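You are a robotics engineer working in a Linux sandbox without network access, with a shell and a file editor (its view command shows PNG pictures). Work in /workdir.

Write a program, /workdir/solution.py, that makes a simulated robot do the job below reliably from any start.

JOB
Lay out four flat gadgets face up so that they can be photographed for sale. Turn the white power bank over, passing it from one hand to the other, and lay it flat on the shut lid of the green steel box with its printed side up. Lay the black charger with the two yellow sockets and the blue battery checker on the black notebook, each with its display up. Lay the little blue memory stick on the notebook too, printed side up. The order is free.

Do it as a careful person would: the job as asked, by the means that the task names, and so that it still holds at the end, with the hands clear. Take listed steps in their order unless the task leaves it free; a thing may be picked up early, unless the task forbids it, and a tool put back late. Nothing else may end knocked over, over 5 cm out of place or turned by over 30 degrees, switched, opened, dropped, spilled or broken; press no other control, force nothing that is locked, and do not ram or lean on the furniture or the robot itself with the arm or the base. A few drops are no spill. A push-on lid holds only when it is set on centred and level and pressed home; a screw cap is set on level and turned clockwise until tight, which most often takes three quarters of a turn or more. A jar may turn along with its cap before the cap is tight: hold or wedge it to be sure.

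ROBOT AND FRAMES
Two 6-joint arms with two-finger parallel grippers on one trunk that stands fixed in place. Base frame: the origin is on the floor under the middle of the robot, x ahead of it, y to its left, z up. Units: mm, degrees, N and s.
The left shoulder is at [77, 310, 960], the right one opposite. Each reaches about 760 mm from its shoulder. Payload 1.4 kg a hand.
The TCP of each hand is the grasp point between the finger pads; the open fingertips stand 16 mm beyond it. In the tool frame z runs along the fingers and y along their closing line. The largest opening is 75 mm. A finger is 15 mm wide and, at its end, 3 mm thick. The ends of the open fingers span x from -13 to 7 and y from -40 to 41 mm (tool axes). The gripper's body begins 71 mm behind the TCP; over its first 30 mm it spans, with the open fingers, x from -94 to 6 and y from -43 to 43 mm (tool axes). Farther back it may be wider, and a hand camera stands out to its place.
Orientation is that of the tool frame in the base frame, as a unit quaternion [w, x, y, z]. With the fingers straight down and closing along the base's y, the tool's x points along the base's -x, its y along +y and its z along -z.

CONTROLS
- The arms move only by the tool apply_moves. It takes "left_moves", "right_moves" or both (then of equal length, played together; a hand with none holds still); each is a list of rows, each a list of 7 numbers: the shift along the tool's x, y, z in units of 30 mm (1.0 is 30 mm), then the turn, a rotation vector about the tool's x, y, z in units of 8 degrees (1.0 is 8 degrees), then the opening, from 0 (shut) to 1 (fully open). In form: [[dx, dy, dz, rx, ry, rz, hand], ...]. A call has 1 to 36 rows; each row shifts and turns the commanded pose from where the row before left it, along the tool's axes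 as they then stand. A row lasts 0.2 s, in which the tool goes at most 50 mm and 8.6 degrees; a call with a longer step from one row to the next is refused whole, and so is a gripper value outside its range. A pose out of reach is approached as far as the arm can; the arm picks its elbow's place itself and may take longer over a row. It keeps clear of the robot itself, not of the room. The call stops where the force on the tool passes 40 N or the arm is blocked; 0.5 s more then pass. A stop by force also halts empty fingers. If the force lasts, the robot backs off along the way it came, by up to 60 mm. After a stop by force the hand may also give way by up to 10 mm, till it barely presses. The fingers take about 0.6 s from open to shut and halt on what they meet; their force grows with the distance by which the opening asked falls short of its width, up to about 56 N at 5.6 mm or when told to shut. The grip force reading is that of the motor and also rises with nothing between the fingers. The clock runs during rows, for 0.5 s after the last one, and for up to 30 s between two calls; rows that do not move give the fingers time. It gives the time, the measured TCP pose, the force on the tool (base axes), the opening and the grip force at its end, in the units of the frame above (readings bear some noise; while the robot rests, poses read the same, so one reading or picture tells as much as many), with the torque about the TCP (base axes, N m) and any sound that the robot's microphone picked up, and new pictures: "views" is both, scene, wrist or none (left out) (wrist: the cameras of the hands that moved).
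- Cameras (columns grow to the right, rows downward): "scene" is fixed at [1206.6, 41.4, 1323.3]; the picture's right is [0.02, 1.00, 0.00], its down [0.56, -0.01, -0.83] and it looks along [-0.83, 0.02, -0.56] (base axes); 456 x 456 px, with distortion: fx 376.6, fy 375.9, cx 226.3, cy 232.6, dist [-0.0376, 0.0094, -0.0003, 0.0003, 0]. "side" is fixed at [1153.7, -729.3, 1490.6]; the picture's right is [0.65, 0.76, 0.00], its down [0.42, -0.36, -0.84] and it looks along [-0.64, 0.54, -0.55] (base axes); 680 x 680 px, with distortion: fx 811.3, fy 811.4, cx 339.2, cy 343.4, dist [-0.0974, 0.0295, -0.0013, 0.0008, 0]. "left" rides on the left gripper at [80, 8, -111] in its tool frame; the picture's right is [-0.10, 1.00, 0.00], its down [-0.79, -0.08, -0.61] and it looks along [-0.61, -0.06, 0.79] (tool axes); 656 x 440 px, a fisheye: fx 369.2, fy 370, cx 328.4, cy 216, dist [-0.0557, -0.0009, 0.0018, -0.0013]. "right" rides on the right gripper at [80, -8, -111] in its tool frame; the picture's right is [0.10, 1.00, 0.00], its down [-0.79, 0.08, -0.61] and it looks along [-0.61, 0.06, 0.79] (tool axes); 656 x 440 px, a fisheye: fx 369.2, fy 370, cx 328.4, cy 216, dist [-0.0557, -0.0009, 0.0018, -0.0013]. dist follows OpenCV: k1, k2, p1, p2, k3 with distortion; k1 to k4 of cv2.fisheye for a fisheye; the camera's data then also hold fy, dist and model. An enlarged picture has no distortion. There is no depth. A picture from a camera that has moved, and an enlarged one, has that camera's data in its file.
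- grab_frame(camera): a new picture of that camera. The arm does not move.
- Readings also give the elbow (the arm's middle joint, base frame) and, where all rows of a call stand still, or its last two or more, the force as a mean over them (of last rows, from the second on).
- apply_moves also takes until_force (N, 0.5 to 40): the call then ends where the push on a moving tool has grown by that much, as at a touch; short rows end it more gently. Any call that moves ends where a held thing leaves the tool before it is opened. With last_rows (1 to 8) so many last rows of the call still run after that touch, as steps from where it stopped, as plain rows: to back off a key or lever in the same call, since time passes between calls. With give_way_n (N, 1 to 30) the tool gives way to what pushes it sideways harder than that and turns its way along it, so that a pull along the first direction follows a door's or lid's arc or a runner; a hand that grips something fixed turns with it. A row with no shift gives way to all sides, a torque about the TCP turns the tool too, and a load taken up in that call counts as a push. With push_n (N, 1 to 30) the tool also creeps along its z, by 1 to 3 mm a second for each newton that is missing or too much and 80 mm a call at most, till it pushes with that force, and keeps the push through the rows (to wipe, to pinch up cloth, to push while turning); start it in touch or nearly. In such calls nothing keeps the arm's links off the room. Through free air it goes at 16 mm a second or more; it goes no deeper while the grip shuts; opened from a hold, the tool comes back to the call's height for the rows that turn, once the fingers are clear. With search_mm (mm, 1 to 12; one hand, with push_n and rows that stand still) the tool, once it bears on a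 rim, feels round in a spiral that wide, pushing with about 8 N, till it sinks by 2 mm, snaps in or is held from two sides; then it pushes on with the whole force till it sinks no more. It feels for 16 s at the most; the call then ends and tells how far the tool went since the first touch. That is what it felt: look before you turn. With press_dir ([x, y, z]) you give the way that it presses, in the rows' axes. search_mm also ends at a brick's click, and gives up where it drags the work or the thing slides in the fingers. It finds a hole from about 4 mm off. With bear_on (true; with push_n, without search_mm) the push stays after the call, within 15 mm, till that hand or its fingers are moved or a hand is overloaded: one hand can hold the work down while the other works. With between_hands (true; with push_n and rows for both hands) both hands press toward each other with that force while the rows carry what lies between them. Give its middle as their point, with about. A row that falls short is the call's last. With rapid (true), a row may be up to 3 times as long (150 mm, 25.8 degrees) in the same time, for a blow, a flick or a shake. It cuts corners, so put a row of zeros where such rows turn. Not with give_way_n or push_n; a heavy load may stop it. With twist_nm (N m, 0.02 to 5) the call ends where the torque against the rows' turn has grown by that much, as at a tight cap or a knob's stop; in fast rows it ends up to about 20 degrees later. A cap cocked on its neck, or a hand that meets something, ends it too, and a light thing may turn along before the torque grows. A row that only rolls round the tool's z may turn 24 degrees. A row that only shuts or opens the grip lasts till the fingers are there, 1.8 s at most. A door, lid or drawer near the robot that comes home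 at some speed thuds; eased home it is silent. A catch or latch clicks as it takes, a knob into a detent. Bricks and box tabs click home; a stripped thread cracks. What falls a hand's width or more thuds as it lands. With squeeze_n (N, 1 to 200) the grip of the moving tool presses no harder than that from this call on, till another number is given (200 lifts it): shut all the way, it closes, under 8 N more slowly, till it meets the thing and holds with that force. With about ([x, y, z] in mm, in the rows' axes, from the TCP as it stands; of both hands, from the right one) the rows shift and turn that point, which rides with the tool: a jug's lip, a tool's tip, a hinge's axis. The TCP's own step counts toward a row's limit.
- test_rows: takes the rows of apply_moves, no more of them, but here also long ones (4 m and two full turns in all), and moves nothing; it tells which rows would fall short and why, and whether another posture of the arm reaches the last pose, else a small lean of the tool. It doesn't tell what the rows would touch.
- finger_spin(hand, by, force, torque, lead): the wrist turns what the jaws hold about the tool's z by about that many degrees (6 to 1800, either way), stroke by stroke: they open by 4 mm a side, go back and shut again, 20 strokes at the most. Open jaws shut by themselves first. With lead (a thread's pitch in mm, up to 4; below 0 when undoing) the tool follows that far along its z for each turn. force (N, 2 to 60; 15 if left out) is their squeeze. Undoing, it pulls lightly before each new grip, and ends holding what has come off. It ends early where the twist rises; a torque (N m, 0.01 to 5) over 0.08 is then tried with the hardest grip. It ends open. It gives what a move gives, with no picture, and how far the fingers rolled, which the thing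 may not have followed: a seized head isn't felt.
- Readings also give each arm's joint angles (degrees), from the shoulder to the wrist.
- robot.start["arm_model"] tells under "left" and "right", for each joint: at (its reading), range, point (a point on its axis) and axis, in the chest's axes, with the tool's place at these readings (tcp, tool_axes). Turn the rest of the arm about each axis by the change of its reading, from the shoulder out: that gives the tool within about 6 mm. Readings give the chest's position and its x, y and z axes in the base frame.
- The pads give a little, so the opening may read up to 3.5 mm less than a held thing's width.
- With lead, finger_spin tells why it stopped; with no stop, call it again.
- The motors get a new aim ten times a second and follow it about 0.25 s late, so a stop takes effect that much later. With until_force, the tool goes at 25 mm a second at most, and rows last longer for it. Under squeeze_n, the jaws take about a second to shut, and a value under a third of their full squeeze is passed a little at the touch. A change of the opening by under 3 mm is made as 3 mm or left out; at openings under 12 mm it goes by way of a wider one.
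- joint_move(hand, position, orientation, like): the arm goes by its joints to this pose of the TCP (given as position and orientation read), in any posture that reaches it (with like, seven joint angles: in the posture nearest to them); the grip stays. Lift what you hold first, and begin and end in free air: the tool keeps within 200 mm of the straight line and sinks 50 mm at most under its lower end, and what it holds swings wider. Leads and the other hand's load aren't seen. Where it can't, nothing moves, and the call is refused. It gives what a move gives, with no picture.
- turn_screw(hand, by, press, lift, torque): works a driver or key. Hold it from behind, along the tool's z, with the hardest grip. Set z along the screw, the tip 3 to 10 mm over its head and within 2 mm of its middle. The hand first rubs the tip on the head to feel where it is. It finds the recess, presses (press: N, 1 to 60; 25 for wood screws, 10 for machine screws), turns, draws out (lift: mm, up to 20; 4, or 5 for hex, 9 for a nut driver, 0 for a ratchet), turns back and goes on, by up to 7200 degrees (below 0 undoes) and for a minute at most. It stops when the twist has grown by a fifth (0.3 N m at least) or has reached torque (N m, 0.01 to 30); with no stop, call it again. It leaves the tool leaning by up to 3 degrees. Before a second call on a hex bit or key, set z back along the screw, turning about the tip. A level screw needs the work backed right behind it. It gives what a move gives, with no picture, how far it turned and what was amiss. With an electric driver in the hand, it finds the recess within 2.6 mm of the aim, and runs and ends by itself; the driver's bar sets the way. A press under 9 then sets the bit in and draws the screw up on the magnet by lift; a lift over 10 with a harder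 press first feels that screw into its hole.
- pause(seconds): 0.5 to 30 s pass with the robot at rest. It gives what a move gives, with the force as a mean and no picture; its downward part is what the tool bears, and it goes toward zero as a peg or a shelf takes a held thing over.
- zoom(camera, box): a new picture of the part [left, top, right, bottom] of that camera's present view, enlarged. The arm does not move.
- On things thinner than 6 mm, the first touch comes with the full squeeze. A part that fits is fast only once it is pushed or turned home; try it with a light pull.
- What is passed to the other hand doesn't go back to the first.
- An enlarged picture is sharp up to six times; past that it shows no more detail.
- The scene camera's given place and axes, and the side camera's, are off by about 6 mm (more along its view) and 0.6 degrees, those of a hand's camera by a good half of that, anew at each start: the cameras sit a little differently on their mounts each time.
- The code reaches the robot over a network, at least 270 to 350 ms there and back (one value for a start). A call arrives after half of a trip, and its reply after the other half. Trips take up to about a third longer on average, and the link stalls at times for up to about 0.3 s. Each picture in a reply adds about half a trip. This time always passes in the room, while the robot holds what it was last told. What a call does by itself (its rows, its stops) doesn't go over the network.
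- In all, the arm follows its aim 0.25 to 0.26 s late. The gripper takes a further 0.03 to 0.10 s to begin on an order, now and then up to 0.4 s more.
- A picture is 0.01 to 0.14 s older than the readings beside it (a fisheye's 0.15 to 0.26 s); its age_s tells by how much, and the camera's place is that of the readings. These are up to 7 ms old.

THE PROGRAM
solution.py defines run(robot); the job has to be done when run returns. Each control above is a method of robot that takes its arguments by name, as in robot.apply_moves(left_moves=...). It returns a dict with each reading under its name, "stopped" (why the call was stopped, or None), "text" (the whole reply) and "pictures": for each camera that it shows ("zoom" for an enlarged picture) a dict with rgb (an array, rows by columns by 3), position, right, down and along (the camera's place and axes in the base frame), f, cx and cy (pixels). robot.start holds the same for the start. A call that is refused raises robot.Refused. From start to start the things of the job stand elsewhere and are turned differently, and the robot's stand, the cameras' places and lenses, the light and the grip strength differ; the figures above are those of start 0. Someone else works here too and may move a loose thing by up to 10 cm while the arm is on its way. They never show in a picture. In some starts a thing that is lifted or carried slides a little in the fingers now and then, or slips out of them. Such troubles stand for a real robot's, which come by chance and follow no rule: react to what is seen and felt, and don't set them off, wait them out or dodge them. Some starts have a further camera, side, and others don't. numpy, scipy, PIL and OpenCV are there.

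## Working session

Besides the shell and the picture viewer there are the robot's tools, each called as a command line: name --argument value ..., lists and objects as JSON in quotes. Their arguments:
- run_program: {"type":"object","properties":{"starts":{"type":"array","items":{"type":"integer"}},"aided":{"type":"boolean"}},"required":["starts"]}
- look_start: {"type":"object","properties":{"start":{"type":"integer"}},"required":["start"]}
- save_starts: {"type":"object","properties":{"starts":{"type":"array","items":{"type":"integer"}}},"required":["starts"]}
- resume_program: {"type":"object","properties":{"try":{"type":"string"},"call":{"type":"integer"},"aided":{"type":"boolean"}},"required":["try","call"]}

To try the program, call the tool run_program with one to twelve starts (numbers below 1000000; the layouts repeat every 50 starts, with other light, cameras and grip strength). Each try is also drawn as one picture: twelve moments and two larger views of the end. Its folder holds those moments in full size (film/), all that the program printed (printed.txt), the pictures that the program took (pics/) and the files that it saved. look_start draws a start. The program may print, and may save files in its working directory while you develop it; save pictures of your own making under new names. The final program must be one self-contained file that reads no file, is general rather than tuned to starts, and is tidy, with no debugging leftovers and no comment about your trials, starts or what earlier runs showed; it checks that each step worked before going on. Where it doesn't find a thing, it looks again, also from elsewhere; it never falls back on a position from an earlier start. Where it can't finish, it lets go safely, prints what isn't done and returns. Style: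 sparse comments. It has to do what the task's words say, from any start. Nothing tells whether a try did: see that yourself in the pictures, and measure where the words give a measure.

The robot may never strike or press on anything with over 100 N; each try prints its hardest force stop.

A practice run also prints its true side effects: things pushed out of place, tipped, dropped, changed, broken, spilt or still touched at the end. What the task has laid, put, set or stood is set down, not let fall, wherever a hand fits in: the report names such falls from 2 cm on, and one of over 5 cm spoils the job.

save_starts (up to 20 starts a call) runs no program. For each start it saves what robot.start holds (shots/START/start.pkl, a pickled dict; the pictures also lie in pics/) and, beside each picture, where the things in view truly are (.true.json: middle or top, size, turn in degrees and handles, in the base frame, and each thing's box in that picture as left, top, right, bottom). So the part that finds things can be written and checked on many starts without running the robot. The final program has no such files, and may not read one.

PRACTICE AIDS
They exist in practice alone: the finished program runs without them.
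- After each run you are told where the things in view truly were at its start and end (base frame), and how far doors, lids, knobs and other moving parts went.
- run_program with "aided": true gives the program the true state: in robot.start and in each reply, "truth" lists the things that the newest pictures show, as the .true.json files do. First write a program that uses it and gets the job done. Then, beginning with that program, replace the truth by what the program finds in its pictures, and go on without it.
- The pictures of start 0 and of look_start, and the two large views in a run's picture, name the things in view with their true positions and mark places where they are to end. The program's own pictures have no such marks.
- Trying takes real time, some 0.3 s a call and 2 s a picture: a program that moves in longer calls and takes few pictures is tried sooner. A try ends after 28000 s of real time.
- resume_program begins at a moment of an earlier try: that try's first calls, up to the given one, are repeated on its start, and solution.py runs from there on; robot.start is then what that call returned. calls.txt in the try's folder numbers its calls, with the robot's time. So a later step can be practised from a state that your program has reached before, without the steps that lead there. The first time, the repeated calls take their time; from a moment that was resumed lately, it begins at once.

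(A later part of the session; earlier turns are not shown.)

```bash
cd /workdir && wc -l src/*.py && cat src/f_job.py
```

```text
  162 src/a_geom.py
  215 src/b_camera.py
  305 src/c_things.py
  330 src/d_world.py
  268 src/e_arm.py
  439 src/f_job.py
 1719 total


# ---------------------------------------------------------------- the job

GOALS = {CHARGER: NOTEBOOK, CHECKER: NOTEBOOK, STICK: NOTEBOOK, BANK: BOX}
KINDS = (BOX, NOTEBOOK, BANK, CHECKER, CHARGER, STICK)
SEARCH_SPOTS = grid((440, 300, 580), (-150, -350, 50, 250))
MOST_SETBACKS, MOST_STEPS = 6, 30
# How far from the power bank's middle two hands hold it: from opposite faces, or both from the same one.
MIDDLE_GRIP, END_GRIP = 20.5, 47


class Job:
    def __init__(self, robot):
        self.link, self.world = Link(robot), World()
        self.left, self.right = self.arms = [Arm(self.link, hand) for hand in SIDE]
        self.scene, self.scene_camera = robot.start["pictures"]["scene"], None
        self.boxes = zoom_boxes(self.scene)
        self.face_up = {kind: kind is not BANK for kind in GOALS}
        self.fallen, self.passed = set(), False
        self.subject, self.aim, self.setbacks = None, None, Counter()

    # ---- looking

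    def park(self):
        for arm in sorted(self.arms, key=lambda arm: arm.pose[2, 3]):
            if distance(arm.pose, arm.rest) > 30:
                arm.travel(self.world, arm.rest, None if arm.load else OPEN)

    def register(self, arm):
        """Ties a parked arm to the scene by the gadget that its camera sees best."""
        picture, q, camera, levelled = arm.look()
        if levelled:
            view, shifts = View(picture, camera, WORK_LOW, WORK_HIGH, 1.0), [(0, np.zeros(3))]
            for kind in set(GADGETS) & set(self.world.poses):
                known = self.world.poses[kind]
                T, fit = settle(view, self.unhidden(view, kind), kind, known, 45, 0)
                shifts.append((fit - LEAST_FIT[kind], twist(T, known)[:3]))
            margin, shift = max(shifts, key=lambda item: item[0])
            arm.learn(q, shifted(camera, shift) @ inv(arm.mount), margin > 0)

    def scene_view(self):
        picture = self.link.zoom(self.boxes)
        if self.scene_camera is None:
            self.scene_camera = level_camera(picture, camera_of(self.scene))
        return View(picture, self.scene_pose(), WORK_LOW - [60, 0], WORK_HIGH, 1.0)

    def scene_pose(self):
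        return camera_of(self.scene) if self.scene_camera is None else self.scene_camera

    def scene_detail(self, T, radius, cell):
        """The scene camera's enlarged view of what lies round a pose."""
        spot, limit = place(inv(self.scene_pose()), T[None, :3, 3]), np.array(self.scene["rgb"].shape[1::-1])
        size = int(min(2 * radius * self.scene["f"] / spot[0, 2], *limit))
        corner = np.clip(project(self.scene, spot)[0][0] - size / 2, 0, limit - size).astype(int)
        picture = self.link.zoom([[*corner.tolist(), *(corner + size).tolist()]])
        return View(picture, self.scene_pose(), T[:2, 3] - 1.4 * radius, T[:2, 3] + 1.4 * radius, cell, T[2, 3])

    def unhidden(self, view, kind, under=(), hidden=()):
        """The part of a view where no other thing can stand in front of this one."""
        return view.seen * (1 - view.shadow([*hidden, *self.world.silhouettes(1.5, (kind, NOTEBOOK, *under))]))

    def confirm(self, view, kind):
        """A thing's pose if it is still about where it was, else None."""
        T = self.world.poses[kind]
        T, fit = settle(view, self.unhidden(view, kind, self.world.under(kind, T)), kind, T, 9, 9)
        return T if fit > LEAST_FIT[kind] + (-0.1 if kind in SUPPORTS else 0.1) and kind not in self.fallen else None

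    def find(self, view, kind, hint):
        """Looks for a thing all over the view, on whatever it may lie."""
        world, found = self.world, []
        for under in [[]] + [[s] for s in SUPPORTS if s in world.poses and kind not in SUPPORTS]:
            seen = self.unhidden(view, kind, under)
            for T, fit in candidates(view, seen, kind, world.top_of(*under) if under else TABLE):
                if kind is STICK and not under:
                    rim, out = outline(kind, T, view.eye, 4)
                    fit *= min(1.0, 0.45 + float(mean_at(view, seen, view.tones["mat"], rim + 9 * out, 0.6)))
                if hint is not None:
                    fit += 0.14 if distance(T, hint) < 15 else 0.07 * (distance(T, hint) < 130)
                if world.under(kind, T) == under and fit > LEAST_FIT[kind]:
                    found.append((fit + 0.1 * len(under), T))
        if found:
            T = max(found, key=lambda item: item[0])[1]
            world.poses[kind] = T @ flat(0, 0, 0, 180) if kind is BOX and T[0, 0] < 0 else T

    def survey(self):
        """Finds everything anew, with the hands out of the way; what the scene camera misses, they look for."""
        self.park()
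        view, world = self.scene_view(), self.world
        hints, confirmed = world.poses, {kind: self.confirm(view, kind) for kind in world.poses}
        world.poses = {kind: T for kind, T in confirmed.items() if T is not None}
        for kind in KINDS:
            if kind not in world.poses:
                self.find(view, kind, hints.get(kind))
        world.map_clutter(view)
        for arm in self.arms:
            if len(arm.shots) < 3 and not arm.load:
                self.register(arm)
        missing = [kind for kind in KINDS if kind not in world.poses and self.setbacks[kind] < MOST_SETBACKS]
        if missing:
            self.search(missing, hints)
            world.map_clutter(view)
        for kind in PRINTS:
            if kind in world.poses:
                strength = print_strength(self.scene_detail(world.poses[kind], 95, 0.4), kind, world.poses[kind])
                doubt = 1 if kind in self.fallen else 0.4 if self.face_up[kind] else 2
                self.face_up[kind] = strength > doubt * LEAST_PRINT[kind]

    def search(self, missing, hints):
        world = self.world
        for spot in [*(hints[kind][:2, 3] for kind in missing if kind in hints), *SEARCH_SPOTS]:
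            plan = plan_look(world, self.arms, spot)
            if plan and not set(missing) <= set(world.poses):
                arm, tool = plan
                other = self.right if arm is self.left else self.left
                if distance(other.pose, other.rest) > 30:
                    self.park()
                arm.travel(world, tool, OPEN)
                view = View(*arm.calibrate(), spot - 180, spot + 180, 1.0)
                for kind in missing:
                    if kind not in world.poses:
                        self.find(view, kind, hints.get(kind))
        self.park()
        self.setbacks.update(2 * [kind for kind in missing if kind not in world.poses])

    def sight(self, arm, kind, close):
        """Measures a thing with a hand's camera; gives how far it lies from where it was thought."""
        world, expected = self.world, self.world.poses[kind]
        picture, q, camera, levelled = arm.look()
        view = View(picture, camera, expected[:2, 3] - 170, expected[:2, 3] + 170, 0.5)
        slack = 11 + 1.5 * np.linalg.norm(arm.doubt(q)[:2])
        reach = slack if close else slack + 15
        T, fit = settle(view, self.unhidden(view, kind, SUPPORTS), kind, expected, reach, 7)
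        # The hand's shadow blurs how far off a plain thing is; a face that glares leaves only the near end to go by.
        sideways = close and kind in PRINTS
        if kind not in PRINTS and fit < LEAST_FIT[kind]:
            end, score = best_of(around(expected, reach, 0.75, 0, 1), lambda P: end_match(view, kind, P, kind.tone))
            if score > max(fit, 0.6):
                T, fit, sideways = end, score, True
        near = distance(T, expected) < slack + 6 * sideways
        if fit < LEAST_FIT[kind] * (0.62 if near else 0.9):
            raise Setback(f"the {kind.name} isn't where it was")
        local = inv(expected) @ T
        swing = (yaw_of(local) + 90) % 180 - 90
        T = expected @ flat(0 if sideways and near else local[0, 3], local[1, 3], 0, swing)
        if levelled:
            unmoved = near and abs(swing) < 3.5
            arm.learn(q, shifted(camera, twist(T, expected)[:3] * unmoved) @ inv(arm.mount), unmoved)
            T = arm.true_pose(q) @ arm.mount @ inv(camera) @ T
        world.poses[kind] = flat(*T[:2, 3], expected[2, 3], yaw_of(T))
        return distance(T, expected)

    def follow_support(self, arm, support):
        """Checks from the scene camera that what the load is to lie on hasn't been moved; gives its motion."""
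        world, old, kind = self.world, self.world.poses[support], arm.load.kind
        hidden = [*hand_hulls(arm.pose, arm.width), corners_of(kind, arm.pose @ inv(arm.load.grasp), 8)]
        view = self.scene_detail(old, 190, 0.8)
        T, fit = settle(view, self.unhidden(view, support, (kind,), hidden), support, old, 8, 4)
        if fit < 0.55 or distance(T, old) > 6:
            view = self.scene_view()
            T, fit = settle(view, self.unhidden(view, support, (kind,), hidden), support, old, 110, 30)
        if fit < 0.6 or distance(T, old) < 10:
            return np.eye(4)
        motion = T @ flat(0, 0, 0, 0 if (inv(old) @ T)[0, 0] > 0 else 180) @ inv(old)
        for other in [k for k in world.poses if world.lies_on(k, support, -20)] + [support]:
            world.poses[other] = motion @ world.poses[other]
        return motion

    def sight_held(self, arm, kind, T, doubt):
        """The pose of a thing in the other hand, near T, from this hand's camera above it, and how sure that is."""
        picture, _, camera = arm.snapshot()
        view, local = View(picture, inv(T) @ camera, (-125, -75), (125, 75), 0.5, kind.size[2] / 2), np.eye(4)
        if doubt > 4:
            x, y, z, yaw = grid(spread(33, 3), spread(16, 2), spread(10, 5), spread(4, 4)).T
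            local, _ = best_of(flat(x, y, z, yaw), lambda P: rim_match(view, kind, P) - distance(P, local) / 1000)
        local, support = snap(view, view.seen, kind, local, "any", [doubt] * 3 + [doubt / 2] * 3, (4, 3, 2, 1.5))
        return T @ local, support

    # ---- handling

    def approach(self, arm, kind, grasp, width, tolerance):
        """Brings the fingertips to just above a thing, by sight; gives the pose that they are to go down to."""
        world, tolerance = self.world, np.array(tolerance)
        self.aim = world.poses[kind] @ grasp
        arm.travel(world, over(self.aim), width)
        if self.sight(arm, kind, False) > 15 and not np.isfinite(
                world.visit_cost(arm, (world.poses[kind] @ grasp)[None], width, (kind, *world.under(kind, self.aim)))[0]):
            raise Setback(f"the {kind.name} was moved")
        rise = (max(0, kind.size[2] / 2 - grasp[2, 3] + 16) + 7) * UP
        for _ in range(4):
            arm.go(shifted(world.poses[kind] @ grasp, rise), tolerance)
            self.sight(arm, kind, True)
            miss = np.abs(arm.error(shifted(world.poses[kind] @ grasp, rise)) / tolerance).max()
            if miss < 1.3:
                break
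        if miss > 3:
            raise Setback(f"the {arm.hand} hand doesn't settle over the {kind.name}")
        return world.poses[kind] @ grasp

    def pick(self, arm, kind, grasp):
        width = GRIPS[kind][0]
        tolerance = (3, min(2.5, (width - kind.size[1]) / 7), 3, 1.2, 1.2, 1.2)
        for _ in range(2):
            target = self.approach(arm, kind, grasp, width, tolerance)
            if arm.descend(target):
                break
            arm.line(shifted(target, 35 * UP))
        else:
            raise Setback(f"the fingers don't get round the {kind.name}")
        arm.set_width(0)
        if not arm.holds(kind):
            arm.set_width(width)
            raise Setback(f"the grip on the {kind.name} missed")
        arm.take(kind, frame(grasp[:3, :3], (inv(self.world.poses[kind]) @ arm.pose)[:3, 3] * [1, 0, 1]))
        arm.line(shifted(arm.pose, 22 * UP), 6)
        arm.check_load()
        if arm.watch_load(arm.snapshot()[0]) > 7 and self.setbacks[kind] < MOST_SETBACKS / 2:
            self.let_go(arm, arm.touch_down(frame(target[:3, :3], (self.world.poses[kind] @ arm.load.grasp)[:3, 3]), 5))
            raise Setback(f"the {kind.name} slid in the fingers")

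    def let_go(self, arm, aim):
        arm.release(release_width(arm.load.kind))
        arm.line(shifted(aim, 45 * UP), 9, aim)

    def lay(self, arm, target, support, insist=False):
        """Carries the load to the target pose, sets it down and draws the open hand away."""
        world, load, kind = self.world, arm.load, arm.load.kind
        tallest = max([k.size[2] for k in GOALS if k is not kind and support and world.lies_on(k, support, -20)] + [18])
        hover, self.aim = (tallest + 10) * UP, target @ load.grasp
        for _ in range(3):
            arm.travel(world, shifted(self.aim, hover))
            arm.check_load()
            arm.watch_load(arm.calibrate()[0])
            if support:
                target = self.follow_support(arm, support) @ target
            if np.allclose(self.aim, target @ load.grasp):
                break
            self.aim = target @ load.grasp
            if not np.isfinite(reach_cost(arm, self.aim)):
                raise Setback(f"the place for the {kind.name} is out of reach")
        arm.trim(shifted(self.aim, hover), (6, 4, 6, 2, 2, 2), 1)
        arm.go(shifted(self.aim, 10 * UP), (3, 2, 3, 1.2, 1.2, 1.2), 8, 3)
        arm.check_load()
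        aim = arm.touch_down(self.aim, 5)
        held_up = arm.pose[2, 3] - self.aim[2, 3]
        if held_up > 8 and not insist:
            arm.take(kind, shifted(load.grasp, held_up * UP))
            arm.line(shifted(aim, hover), 9, aim)
            raise Setback(f"the {kind.name} doesn't come down flat")
        world.poses[kind] = target
        self.fallen.discard(kind)
        self.let_go(arm, aim)

    def set_aside(self, arm, insist=False):
        kind, grasp = arm.load.kind, arm.load.grasp
        spots, _ = free_spots(self.world, arm, kind, grasp, arm.pose, tool_frame([430, -60, TABLE], 0, 0))
        if len(spots) == 0:
            raise Setback(f"there is no room for the {kind.name}")
        self.lay(arm, spots[0], None, insist)

    def slide(self, kind, arm, press, shift):
        """Draws a thing along the table with two fingertips on its top."""
        world = self.world
        target = self.approach(arm, kind, inv(world.poses[kind]) @ press, press_width(kind), (3, 3, 3, 1.5, 1.5, 1.5))
        aim = arm.touch_down(target, 24 if kind is BANK else 16)
        start, step = arm.pose, shift
        for _ in range(4):
            arm.line(shifted(aim, step), 6, aim)
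            aim, step = shifted(aim, step), (start[:3, 3] + shift - arm.pose[:3, 3]) * [1, 1, 0]
            if np.linalg.norm(step) < 6 or np.linalg.norm(aim[:2, 3] - arm.pose[:2, 3]) > 45:
                break
        moved = twist(start, arm.pose)[:3] * [1, 1, 0]
        world.poses[kind] = shifted(world.poses[kind], moved)
        rest = frame(target[:3, :3], arm.pose[:3, 3])
        arm.line(rest, 6, aim)
        arm.line(shifted(rest, 35 * UP), 9, rest)
        if np.linalg.norm(moved) < 8:
            raise Setback(f"the {kind.name} doesn't slide")

    def pass_over(self, kind):
        """The right hand holds the thing out, and the left takes it from its printed side."""
        right, left, world = self.right, self.left, self.world
        giving = flat(0, 0, 0, 0 if right.load.grasp[0, 0] < 0 else 180) @ right.load.grasp
        if self.face_up[kind]:
            taking = grasp_on(kind, -1.5 * MIDDLE_GRIP, 36, 180)
        else:
            giving, taking = TURNED @ giving, grasp_on(kind, MIDDLE_GRIP, 25)
        meeting = plan_pass(world, kind, right, giving, left, taking)
        if meeting is None:
            raise Setback(f"there is no room to pass the {kind.name}")
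        right.travel(world, meeting @ giving)
        right.trim(meeting @ giving, (5, 5, 5, 2, 2, 2), 2)
        right.check_load()
        T = right.pose @ inv(giving)
        left.travel(world, T @ taking @ frame(p=(25, 0, -95)), OPEN)
        T, _ = self.sight_held(left, kind, T, 6)
        near, tolerance = shifted(taking, (kind.size[2] + 8) * UP), np.array([3, 1, 2.5, 1.2, 1.2, 1.2])
        left.go(T @ shifted(near, 22 * UP), 2 * tolerance, tries=1)
        T, _ = self.sight_held(left, kind, T, 3)
        for _ in range(4):
            left.go(T @ near, tolerance, 8)
            T, support = self.sight_held(left, kind, T, 2)
            if np.all(np.abs(left.error(T @ near)) < 1.3 * tolerance):
                break
        right.check_load()
        if support < 0.3:
            raise Setback(f"the left hand doesn't see the {kind.name}")
        if not left.descend(T @ taking, T[:3, 2]):
            raise Setback(f"the left hand's fingers don't get round the {kind.name}")
        left.set_width(0)
        if not left.holds(kind):
            raise Setback(f"the left hand's grip on the {kind.name} missed")
        left.take(kind, frame(taking[:3, :3], (inv(T) @ left.pose)[:3, 3] * [1, 0, 1]))
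        left.line(left.pose)
        right.release(OPEN)
        self.face_up[kind] = self.passed = True
        right.line(shifted(right.pose, -35 * np.sign(giving[2, 2]) * T[:3, 2] - 40 * right.pose[:3, 2]), 9)
        left.check_load()
        right.travel(world, right.rest)

    def recover(self):
        """Frees the hands: an empty one draws back, a full one sets its load down on the table."""
        for arm in sorted(self.arms, key=lambda arm: arm.load is not None):
            for attempt in range(3):
                try:
                    if arm.load and not arm.holds(arm.load.kind):
                        self.fallen.add(arm.load.kind)
                        arm.release(OPEN)
                    if arm.load and attempt < 2:
                        self.set_aside(arm, attempt > 0)
                    elif arm.load:
                        self.fallen.add(arm.load.kind)
                        arm.touch_down(shifted(arm.pose, (TABLE + 25 - arm.pose[2, 3]) * UP), 8)
                        arm.release(OPEN)
                    if distance(arm.pose, arm.rest) > 30:
                        arm.set_width(min(OPEN, arm.width + 12))
                        arm.line(shifted(arm.pose, 15 * UP - 30 * arm.pose[:3, 2]))
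                        arm.travel(self.world, arm.rest, OPEN)
                    break
                except Setback as setback:
                    self.note(setback)

    def note(self, setback):
        print("Setback:", setback)
        if self.aim is not None:
            self.world.shunned.append(self.aim)
        self.aim = None

    # ---- steps

    def gadget_step(self, remaining):
        world, arms = self.world, self.arms
        plan = plan_gadget(world, arms, remaining)
        for kind in GADGETS:
            if (plan is None or plan.cost >= NO_ROOM) and kind in world.poses and kind not in remaining:
                other = plan_gadget(world, arms, [*remaining, kind])
                plan = other if other and other.cost < NO_ROOM else plan
        if plan:
            self.subject = plan.kind
            self.pick(plan.arm, plan.kind, plan.grasp)
            return self.lay(plan.arm, plan.target, plan.support)
        self.subject = kind = min(remaining, key=self.setbacks.__getitem__)
        grasps, own = grasps_of(kind)

        def pick_cost(poses):
            return np.min([world.pick_cost(arm, kind, poses[:, None], grasps) + own for arm in arms], (0, 2))

        slide = pick_cost(world.poses[kind][None])[0] > 10 and plan_slide(world, arms, kind, pick_cost)
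        if not slide:
            raise Setback(f"there is no way to take the {kind.name} to the notebook")
        self.slide(kind, *slide)

    def bank_step(self):
        world, self.subject = self.world, BANK
        turned = self.passed and self.face_up[BANK]
        arm = self.left if turned else self.right
        if turned:
            along, tilts = spread(MIDDLE_GRIP, MIDDLE_GRIP), (10, 20, 27, 34)
        elif self.face_up[BANK]:
            along, tilts = (-END_GRIP,), (40, 45)
        else:
            along, tilts = (-MIDDLE_GRIP,), (10, 20, 27, 34)
        along, tilt, azimuth = grid(along, tilts, (0, 180)).T
        grasps, own = grasp_on(BANK, along, tilt, azimuth), ((tilt - np.mean(tilts)) / 15) ** 2
        cost = world.pick_cost(arm, BANK, world.poses[BANK], grasps) + own
        if cost.min() > 3 and not world.under(BANK, world.poses[BANK]):
            slide = plan_slide(world, self.arms if turned else [arm], BANK,
                               lambda poses: 3 * (world.pick_cost(arm, BANK, poses[:, None], grasps) + own).min(1))
            if slide:
                return self.slide(BANK, *slide)
        if not np.isfinite(cost.min()):
            raise Setback(f"the {arm.hand} hand can't get at the power bank")
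        self.pick(arm, BANK, grasps[cost.argmin()])
        if not turned:
            self.pass_over(BANK)
        yaw = 0 if self.left.load.grasp[0, 0] < 0 else 180
        self.lay(self.left, world.poses[BOX] @ flat(0, 5, (BOX.size[2] + BANK.size[2]) / 2 + 1, yaw), BOX)

    def flaw(self, kind):
        """What is still amiss with a thing, or None."""
        for needed in (kind, GOALS[kind]):
            if needed not in self.world.poses:
                return f"the {needed.name} wasn't found"
        if not self.world.lies_on(kind, GOALS[kind], -4):
            return f"the {kind.name} doesn't lie on the {GOALS[kind].name}"
        if not self.face_up[kind]:
            return f"the {kind.name} lies face down"
        if kind is BANK and not self.passed:
            return "the power bank wasn't passed from hand to hand"
        return f"the {kind.name} fell and wasn't set down again" if kind in self.fallen else None

    def step(self):
        """Looks, and does the next thing; tells whether there is anything left to try."""
        self.subject = self.aim = None
        self.survey()
        todo = [kind for kind in GOALS if self.flaw(kind) and self.setbacks[kind] < MOST_SETBACKS]
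        ready = [kind for kind in todo if kind in self.world.poses and GOALS[kind] in self.world.poses]
        if any(kind in GADGETS for kind in ready):
            self.gadget_step([kind for kind in ready if kind in GADGETS])
        elif ready:
            self.bank_step()
        return any(self.setbacks[GOALS[kind]] < MOST_SETBACKS for kind in todo)

    def run(self):
        for _ in range(MOST_STEPS):
            try:
                if not self.step():
                    break
            except Setback as setback:
                self.setbacks[self.subject] += 1
                self.note(setback)
                self.recover()
        self.recover()
        flaws = dict.fromkeys(filter(None, map(self.flaw, GOALS)))
        print("Not done: " + "; ".join(flaws) if flaws else "Done: all four things lie in their places.")


def run(robot):
    Job(robot).run()
```

```bash
cd /workdir && cat src/c_things.py
```

```text
# ---------------------------------------------------------------- finding things

@dataclass(frozen=True, eq=False)
class Kind:
    name: str
    size: tuple         # of the body: length, width, height
    corner: float       # radius of the upright edges
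    bevel: float        # radius of the level edges
    weight: float       # N
    tone: str           # the colour by which it stands out
    marks: tuple = ()   # light patches on its face: x from, x to, y from, y to


CHARGER = Kind("charger", (102, 58, 33), 7, 3, 2.4, "dark",
               ((-30, 25, -18, 22), (34.5, 44.5, 6, 22), (-42, -37, -10, 16), (33.5, 45.5, -23, -19.5),
                (33.5, 45.5, -1.5, 2), (-29, 25, -23.3, -20.3)))
CHECKER = Kind("checker", (84, 50, 18), 5, 2, 0.9, "blue", ((-33.5, 33.5, -9.5, 17), (-27, 27, -20.7, -16.5)))
STICK = Kind("memory stick", (46, 18, 9), 3, 2, 0.1, "blue", ((-14, 5, -2.5, 2.5),))
BANK = Kind("power bank", (140, 68, 16), 8, 3, 2.5, "white")
NOTEBOOK = Kind("notebook", (210, 148, 13), 4, 0, 3, "plain", ((41, 52, -30, 26),))
BOX = Kind("box", (234, 158, 73), 8, 1, 15, "green")
GADGETS, SUPPORTS = (CHARGER, CHECKER, STICK), (NOTEBOOK, BOX)
LEAST_FIT = {CHARGER: 0.72, CHECKER: 0.72, STICK: 0.6, BANK: 0.66, NOTEBOOK: 0.68, BOX: 0.66}
# The line of print: its box, the step to the bare face beside it, and whether it is lighter (1) or darker (-1).
PRINTS = {BANK: ((-39.7, -37.7, -15, 15), (4.5, 0), -1), STICK: ((-13, 4, -1.5, 1.5), (0, 4.5), 1)}
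LEAST_PRINT = {BANK: 0.035, STICK: 0.1}
PROUD = {CHARGER: (1, 1, 3, 3), CHECKER: (0, 0, 2, 0), STICK: (0, 12, 0, 0), NOTEBOOK: (0, 0, 0, 7)}


def bounds_of(kind):
    """Low and high corner of a thing in its own axes, with plug, sockets or spiral."""
    back, front, right, left = PROUD.get(kind, (0, 0, 0, 0))
    half = np.array(kind.size) / 2
    return -half - [back, right, 0], half + [front, left, 0]


def corners_of(kind, T, margin=0.0):
    low, high = bounds_of(kind)
    return place(T, grid(*zip(low - margin, high + margin)))


class View:
    """A picture redrawn on a level plane as seen from above, with a map for each tone."""

    def __init__(self, picture, camera, low, high, cell, height=TABLE, neutral=None):
        self.eye, self.low, self.cell, self.height = camera[:3, 3], np.asarray(low, float), cell, height
        X, Y = np.meshgrid(*(np.arange(a, b, cell) for a, b in zip(low, high)), indexing="ij")
        uv, seen = on_plane(picture, camera, X, Y, height)
        self.seen = seen.astype(np.float32)
        self.rgb = cv2.remap(picture["rgb"], uv, None, cv2.INTER_CUBIC, borderMode=cv2.BORDER_REPLICATE)
        log = np.log(self.rgb.astype(np.float32) + 10)
        self.gray = log.mean(2)
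        light = cv2.morphologyEx(blur(self.gray, 0.4 / cell), cv2.MORPH_CLOSE, disc(4 / cell))
        lines = cv2.morphologyEx(light - blur(self.gray, 0.4 / cell), cv2.MORPH_CLOSE, disc(6 / cell))
        lines = cv2.morphologyEx(lines, cv2.MORPH_OPEN, disc(5 / cell))
        if neutral is None:
            neutral = np.median(log[seen & (lines >= np.percentile(lines[seen], 70))], 0) if seen.any() else np.zeros(3)
        self.neutral = neutral
        red, green, blue = np.moveaxis(blur(log, 0.6 / cell) - neutral, 2, 0)
        rough = max(0.08, np.percentile(lines[seen], 75)) if seen.any() else 1
        smooth = 1 - ramp(lines / rough, 0.2, 0.5)
        shade = light - neutral.mean()
        hue = dict(blue=ramp(blue - red, 0.35, 0.7), green=ramp(green - blue, 0.12, 0.3))
        plain = smooth * (1 - np.maximum(hue["blue"], hue["green"]))
        self.tones = dict(hue, white=plain * ramp(shade, 0.05, 0.35),
                          dark=np.maximum(plain * ramp(-shade, -0.5, -0.1), ramp(-shade, 0.2, 0.7) * (1 - hue["blue"])),
                          plain=plain * (1 - 0.5 * ramp(shade, -0.1, 0.3)))
        if cell == 1:
            mat = mat_response(self.gray, self.seen, self.low)[1]
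            self.tones["mat"] = cv2.resize(mat, self.gray.shape[::-1])
        self.edges = dict(blue=(blue - red).astype(np.float32), green=2 * (green - blue).astype(np.float32),
                          white=self.gray, dark=-light, plain=0.5 * smooth - 0.5 * light, any=log)

    def pixels(self, points):
        ray = points - self.eye
        spot = self.eye[:2] + ray[..., :2] * ((self.height - self.eye[2]) / np.minimum(ray[..., 2:], -1))
        return ((spot - self.low) / self.cell)[..., ::-1]

    def shadow(self, solids):
        mask = np.zeros(self.seen.shape, np.uint8)
        for points in solids:
            cv2.fillConvexPoly(mask, cv2.convexHull(np.clip(self.pixels(points), -2e4, 2e4).astype(np.int32)), 1)
        return mask


def outline(kind, T, eye, spacing):
    """Points on the straight runs of a body's silhouette, and their outward directions."""
    half = np.array(kind.size) / 2
    points, normals = [], []
    for axis, side in itertools.product((0, 1), (-1, 1)):
        n = max(2, round((kind.size[1 - axis] - 2 * kind.corner) / spacing))
        along = ((np.arange(n) + 0.5) / n * 2 - 1) * (half[1 - axis] - kind.corner)
        normal = side * np.eye(3)[axis]
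        points.append(along[:, None] * np.eye(3)[1 - axis] + normal * (half[axis] - kind.bevel))
        normals.append(np.tile(normal, (n, 1)))
    points, normals = np.concatenate(points), np.concatenate(normals)
    ray = place(inv(T), eye[None]) - points
    out, up = (ray * normals).sum(-1, keepdims=True), ray[..., 2:]
    graze = (normals * up - UP * out) / np.hypot(out, up)
    level = 1 if kind is NOTEBOOK else np.sign(graze[..., 2:])
    points = points + kind.bevel * graze + UP * level * (half[2] - kind.bevel)
    return place(T, points), normals @ np.swapaxes(T[..., :3, :3], -1, -2)


def marked(kind, x, y):
    return sum((ramp(np.minimum(x - x0, x1 - x), -1, 1) * ramp(np.minimum(y - y0, y1 - y), -1, 1)
                for x0, x1, y0, y1 in kind.marks), 0 * x)


def mean_at(view, seen, image, points, doubt=0.0):
    pixels = view.pixels(points)
    weight = sample(seen, pixels)
    return ((sample(image, pixels) * weight).mean(-1) + 0.15 * doubt) / (weight.mean(-1) + 0.15)


def fill(view, seen, kind, T):
    x, y = grid(*(np.linspace(-1, 1, n) * (s / 2 - kind.bevel - 1.5) for s, n in zip(kind.size, (9, 5)))).T
    face = stack(x, y, kind.size[2] / 2)[marked(kind, x, y) < 0.5]
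    return mean_at(view, seen, view.tones[kind.tone], place(T, face))


def match(view, seen, kind, T):
    """How well the tone fills the body and ends at its outline, from 0 to 1, for many poses."""
    tone, gap = view.tones[kind.tone], 1.5 + kind.size[1] / 40
    rim, out = outline(kind, T, view.eye, kind.size[1] / 5)
    inner = mean_at(view, seen, tone, np.concatenate([rim - gap * out, rim - 1.6 * gap * out], -2))
    outer = mean_at(view, seen, tone, np.concatenate([rim + gap * out, rim + 2.5 * gap * out], -2), 0.3)
    return (0.65 * inner + 0.35 * fill(view, seen, kind, T) - outer + 0.04) / 0.87


def face_match(view, seen, kind, T, gap=1.0):
    """How much of the rims of its markings the top face shows, from 0 to 1, for many poses."""
    points, normals = [], []
    for x0, x1, y0, y1 in kind.marks:
        ring = np.array([[x0, y0, 0], [x1, y0, 0], [x1, y1, 0], [x0, y1, 0], [x0, y0, 0]])
        for a, b in zip(ring, ring[1:]):
            length = np.linalg.norm(b - a)
            n = max(1, round(length / 3.5))
            points.append(a + (b - a) * (np.arange(n)[:, None] + 0.5) / n + UP * kind.size[2] / 2)
            normals.append(np.tile(np.cross(b - a, UP) / length, (n, 1)))
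    points, normals = np.concatenate(points), np.concatenate(normals)
    inner, outer = (view.pixels(place(T, points + side * gap * normals)) for side in (-1, 1))
    gray, weight = blur(view.gray, 0.6 * gap / view.cell), sample(seen, inner)
    contrast = sample(gray, inner) - sample(gray, outer)
    contrast = contrast / (np.abs(contrast) + 0.08)
    return 1.3 * (contrast * weight).sum(-1) / np.maximum(weight.sum(-1), 0.6 * len(points))


def rim_match(view, kind, T):
    """How much of the outline shows as an edge of any colour, for many poses; the ends count as much as the sides."""
    rim, out = outline(kind, T, view.eye, 6)
    inner, outer = (view.pixels(rim + side * 2.5 * out) for side in (-1, 1))
    colours, weight = blur(view.edges["any"], 1 / view.cell), sample(view.seen, inner) * sample(view.seen, outer)
    contrast = np.abs(sample(colours, inner) - sample(colours, outer)).max(-1)
    ends = np.abs((out * T[..., None, :3, 0]).sum(-1))
    return (weight * (1 + ends) * contrast / (contrast + 0.15)).sum(-1) / ((weight * (1 + ends)).sum(-1) + 10)


def end_match(view, kind, T, edges):
    """How sharply the end that faces the eye stands out, from 0 to 1, for many poses."""
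    x, y, z = np.array(kind.size) / 2
    near = np.sign(place(inv(T), view.eye[None])[..., :1])
    rise, run = np.linspace(kind.bevel + 2 - z, z - kind.bevel - 2, 5), np.linspace(kind.corner - y, y - kind.corner, 6)
    back, foot = x - 0.8 * kind.corner, 0.4 * kind.bevel
    rim = np.concatenate([stack(back, -y, rise), stack(back, y, rise), stack(x - foot, run, foot - z)])
    out = np.repeat([[0, -1, 0], [0, 1, 0], [0.5, 0, -0.8]], [5, 5, 6], 0)
    image, score = blur(view.edges[edges], 0.8 / view.cell), 0
    for gap in (1, 2.5):
        inner, outer = (view.pixels(place(T, (rim + side * gap * out) * stack(near[..., 0], 1, 1))) for side in (-1, 1))
        contrast = sample(image, inner) - sample(image, outer)
        if edges == "any":
            contrast = 1.3 * np.abs(contrast).max(-1)
        contrast = contrast * sample(view.seen, inner) * sample(view.seen, outer)
        score = score + 0.65 * (contrast / (np.abs(contrast) + 0.3)).mean(-1)
    return score


def print_strength(view, kind, T):
    """How strongly a line of print stands out from the top face, toward either end."""
    (x0, x1, y0, y1), (dx, dy), sign = PRINTS[kind]
    x, y = grid(np.linspace(x0, x1, 13), np.linspace(y0, y1, 13)).T
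    poses = T @ flat(0, 0, 0, np.array([0, 180]))[:, None] @ frame(p=spread(1.5, 0.125)[:, None] * [dx, dy, 0])
    line, *flanks = (sign * sample(view.gray, view.pixels(place(poses, stack(x + k * dx, y + k * dy, kind.size[2] / 2))))
                     .mean(-1) for k in (0, -1, 1))
    return float((line - np.maximum(*flanks)).max())


def snap(view, seen, kind, T, edges, sigma=(8, 8, 0, 0, 0, 6), reaches=(4, 2.5, 1.5, 1.5)):
    """Draws a pose onto the edges in the view; sigma (mm, degrees) is its freedom in its own axes."""
    run = np.linspace(-0.5, 0.5, 13) * min(16, kind.size[1] / 2)
    start, free = T, np.array(sigma) > 0
    prior = np.diag(1 / np.array(sigma, float)[free] ** 2)
    for reach in reaches:
        rim, out = outline(kind, T, view.eye, np.ptp(run))
        offsets = spread(reach + 1, 0.25)
        strips = rim[:, None, None] + offsets[:, None, None] * out[:, None, None] + \
            run[:, None] * np.cross(T[:3, 2], out)[:, None, None]
        pixels = view.pixels(strips)
        shown = sample(seen, pixels).min(1)
        share = shown / (shown.sum(1, keepdims=True) + 1e-6)
        profile = np.einsum("nor...,nr->no...", sample(view.edges[edges], pixels), share)
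        fall = profile[:, :-8] - profile[:, 8:]
        fall = np.abs(fall).max(-1) if edges == "any" else np.maximum(fall, 0)
        offsets = offsets[4:-4]
        peak = (fall * (1 - 0.3 * (offsets / reach) ** 2)).argmax(1)
        top = fall[np.arange(len(peak)), peak]
        near = np.maximum(fall - 0.7 * top[:, None], 0) * (np.abs(offsets - offsets[peak, None]) < 1.3)
        error = near @ offsets / (near.sum(1) + 1e-9)
        weight = ramp(top, 0.04, 0.25) * shown.mean(1)
        # An edge is seen to move only across the plane that it spans with the eye.
        across = np.cross(np.cross(T[:3, 2], out), rim - view.eye)
        across = across / (across * out).sum(1, keepdims=True) @ T[:3, :3]
        A = np.c_[across, np.radians(np.cross(place(inv(T), rim), across))][:, free]
        back = inv(T) @ start
        step = np.zeros(6)
        step[free] = robust_solve(A, error, weight / 0.6 ** 2, 0.4 * reach, prior,
                                  prior @ np.r_[back[:3, 3], turn_vector(back[:3, :3])][free])
        T = T @ frame(turn(step[3:]), step[:3])
    support = (weight * (np.abs(error - A @ step[free]) < 1)).sum()
    return T, support / max(shown.mean(1).sum(), 0.4 * len(rim))


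def around(T, reach, step, swing, swing_step):
    x, y, yaw = grid(spread(reach, step), spread(reach, step), spread(swing, swing_step)).T
    return T @ flat(x, y, 0, yaw)


def best_of(poses, score):
    scores = np.concatenate([score(part) for part in np.array_split(poses, len(poses) // 2000 + 1)])
    return poses[scores.argmax()], float(scores.max())


def settle(view, seen, kind, T, reach, swing):
    """The best pose near T, and how well it fits."""
    if kind in (CHARGER, CHECKER):
        for step, swing_step, gap in ((1.5, 3, 1.5), (0.5, 1, 1), (0.25, 0.4, 1)):
            T, score = best_of(around(T, reach, step, swing, swing_step), lambda P: face_match(view, seen, kind, P, gap))
            reach, swing = 1.1 * step, 1.1 * swing_step
        return T, score * min(1.0, 0.4 + float(fill(view, seen, kind, T)))
    step, swing_step = 1 + kind.size[1] / 30, 450 / (kind.size[0] + 40)
    for _ in range(2):
        T, _ = best_of(around(T, reach, step, swing, swing_step), lambda P: match(view, seen, kind, P))
        reach, step, swing, swing_step = step, step / 2, swing_step, swing_step / 3
    T, _ = snap(view, seen, kind, T, kind.tone)
    if kind.marks:
        T, _ = best_of(T @ flat(0, 0, 0, np.array([0, 180])), lambda P: face_match(view, seen, kind, P, 1.5))
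    return T, float(match(view, seen, kind, T))


def fit_grasp(picture, mount, kind, grasp):
    """The grasp on a held thing as its hand's picture shows it; it changes only where the thing has clearly slid."""
    eye = frame(about(0, 180), (0, 0, 120))
    view, tool = View(picture, eye, (-110, -70), (110, 100), 0.5, 0), eye @ inv(mount)

    def slid(slides):
        return grasp @ inv(frame(about(1, slides[..., 2]), stack(slides[..., 0], 0, slides[..., 1])))

    def score(slides):
        T = tool @ inv(slid(slides))
        face = face_match(view, view.seen, kind, T, 1.2) if kind.marks else 0
        return rim_match(view, kind, T) + 0.6 * (end_match(view, kind, T, "any") + face) \
            - np.linalg.norm(slides / [250, 250, 90], axis=1)

    slide, _ = best_of(grid(spread(18, 2), np.arange(-6, kind.size[2], 2), spread(15, 3)), score)
    slide, best = best_of(slide + grid(spread(2, 1), spread(2, 1), spread(3, 1)), score)
    return slid(slide) if best > score(grid(*[spread(3, 1.5)] * 2, (0,))).max() + 0.2 else grasp


def tone_seeds(view, seen, kind, z):
    x, y = grid(*(np.arange(a, b, max(4, kind.size[1] / 7)) for a, b in zip(WORK_LOW, WORK_HIGH))).T
    size = int(kind.size[1] / view.cell)
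    filled = sample(cv2.blur(view.tones[kind.tone] * seen, (size, size)), view.pixels(stack(x, y, z)))
    keep = np.argsort(-filled)[:max(1, min(1500, np.count_nonzero(filled > 0.3)))]
    poses = flat(x[keep, None], y[keep, None], z, np.arange(0, 180, 12.0)).reshape(-1, 4, 4)
    return poses, np.concatenate([match(view, seen, kind, P) for P in np.array_split(poses, len(poses) // 2000 + 1)])


def face_seeds(view, seen, kind, z):
    X, Y = np.meshgrid(*(np.arange(a, b, 2.0) for a, b in zip(WORK_LOW, WORK_HIGH)), indexing="ij")
    pixels = view.pixels(stack(X, Y, z + kind.size[2] / 2))
    slopes = np.gradient(sample(blur(view.gray, 1.5 / view.cell), pixels))
    weight = sample(seen, pixels) / (np.hypot(*slopes) + 0.04)
    best, yaws = np.zeros(X.shape, np.float32), np.zeros(X.shape)
    U, V = np.meshgrid(spread(54, 2), spread(54, 2), indexing="ij")
    for yaw in range(0, 360, 6):
        kernels = np.gradient(marked(kind, *np.moveaxis(stack(U, V) @ about(2, yaw)[:2, :2], 2, 0)))
        score = sum(cv2.filter2D(s * weight, -1, k) for s, k in zip(slopes, kernels)) / np.hypot(*kernels).sum()
        yaws[score > best] = yaw
        best = np.maximum(best, score)
    peaks = best >= cv2.dilate(best, disc(4))
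    return flat(X[peaks], Y[peaks], z, yaws[peaks]), best[peaks]


def candidates(view, seen, kind, base=TABLE, count=4):
    """The best few poses of a thing anywhere in the view, each with its fit."""
    by_face = kind in (CHARGER, CHECKER)
    poses, scores = (face_seeds if by_face else tone_seeds)(view, seen, kind, base + kind.size[2] / 2)
    found = []
    while len(found) < count and scores.max() > 0.15:
        seed = poses[scores.argmax()]
        found.append(settle(view, seen, kind, seed, *((3, 6) if by_face else (max(4, kind.size[1] / 7), 12))))
        scores[distance(poses, seed) < kind.size[1] / 2] = 0
    return sorted(found, key=lambda fit: -fit[1])
```

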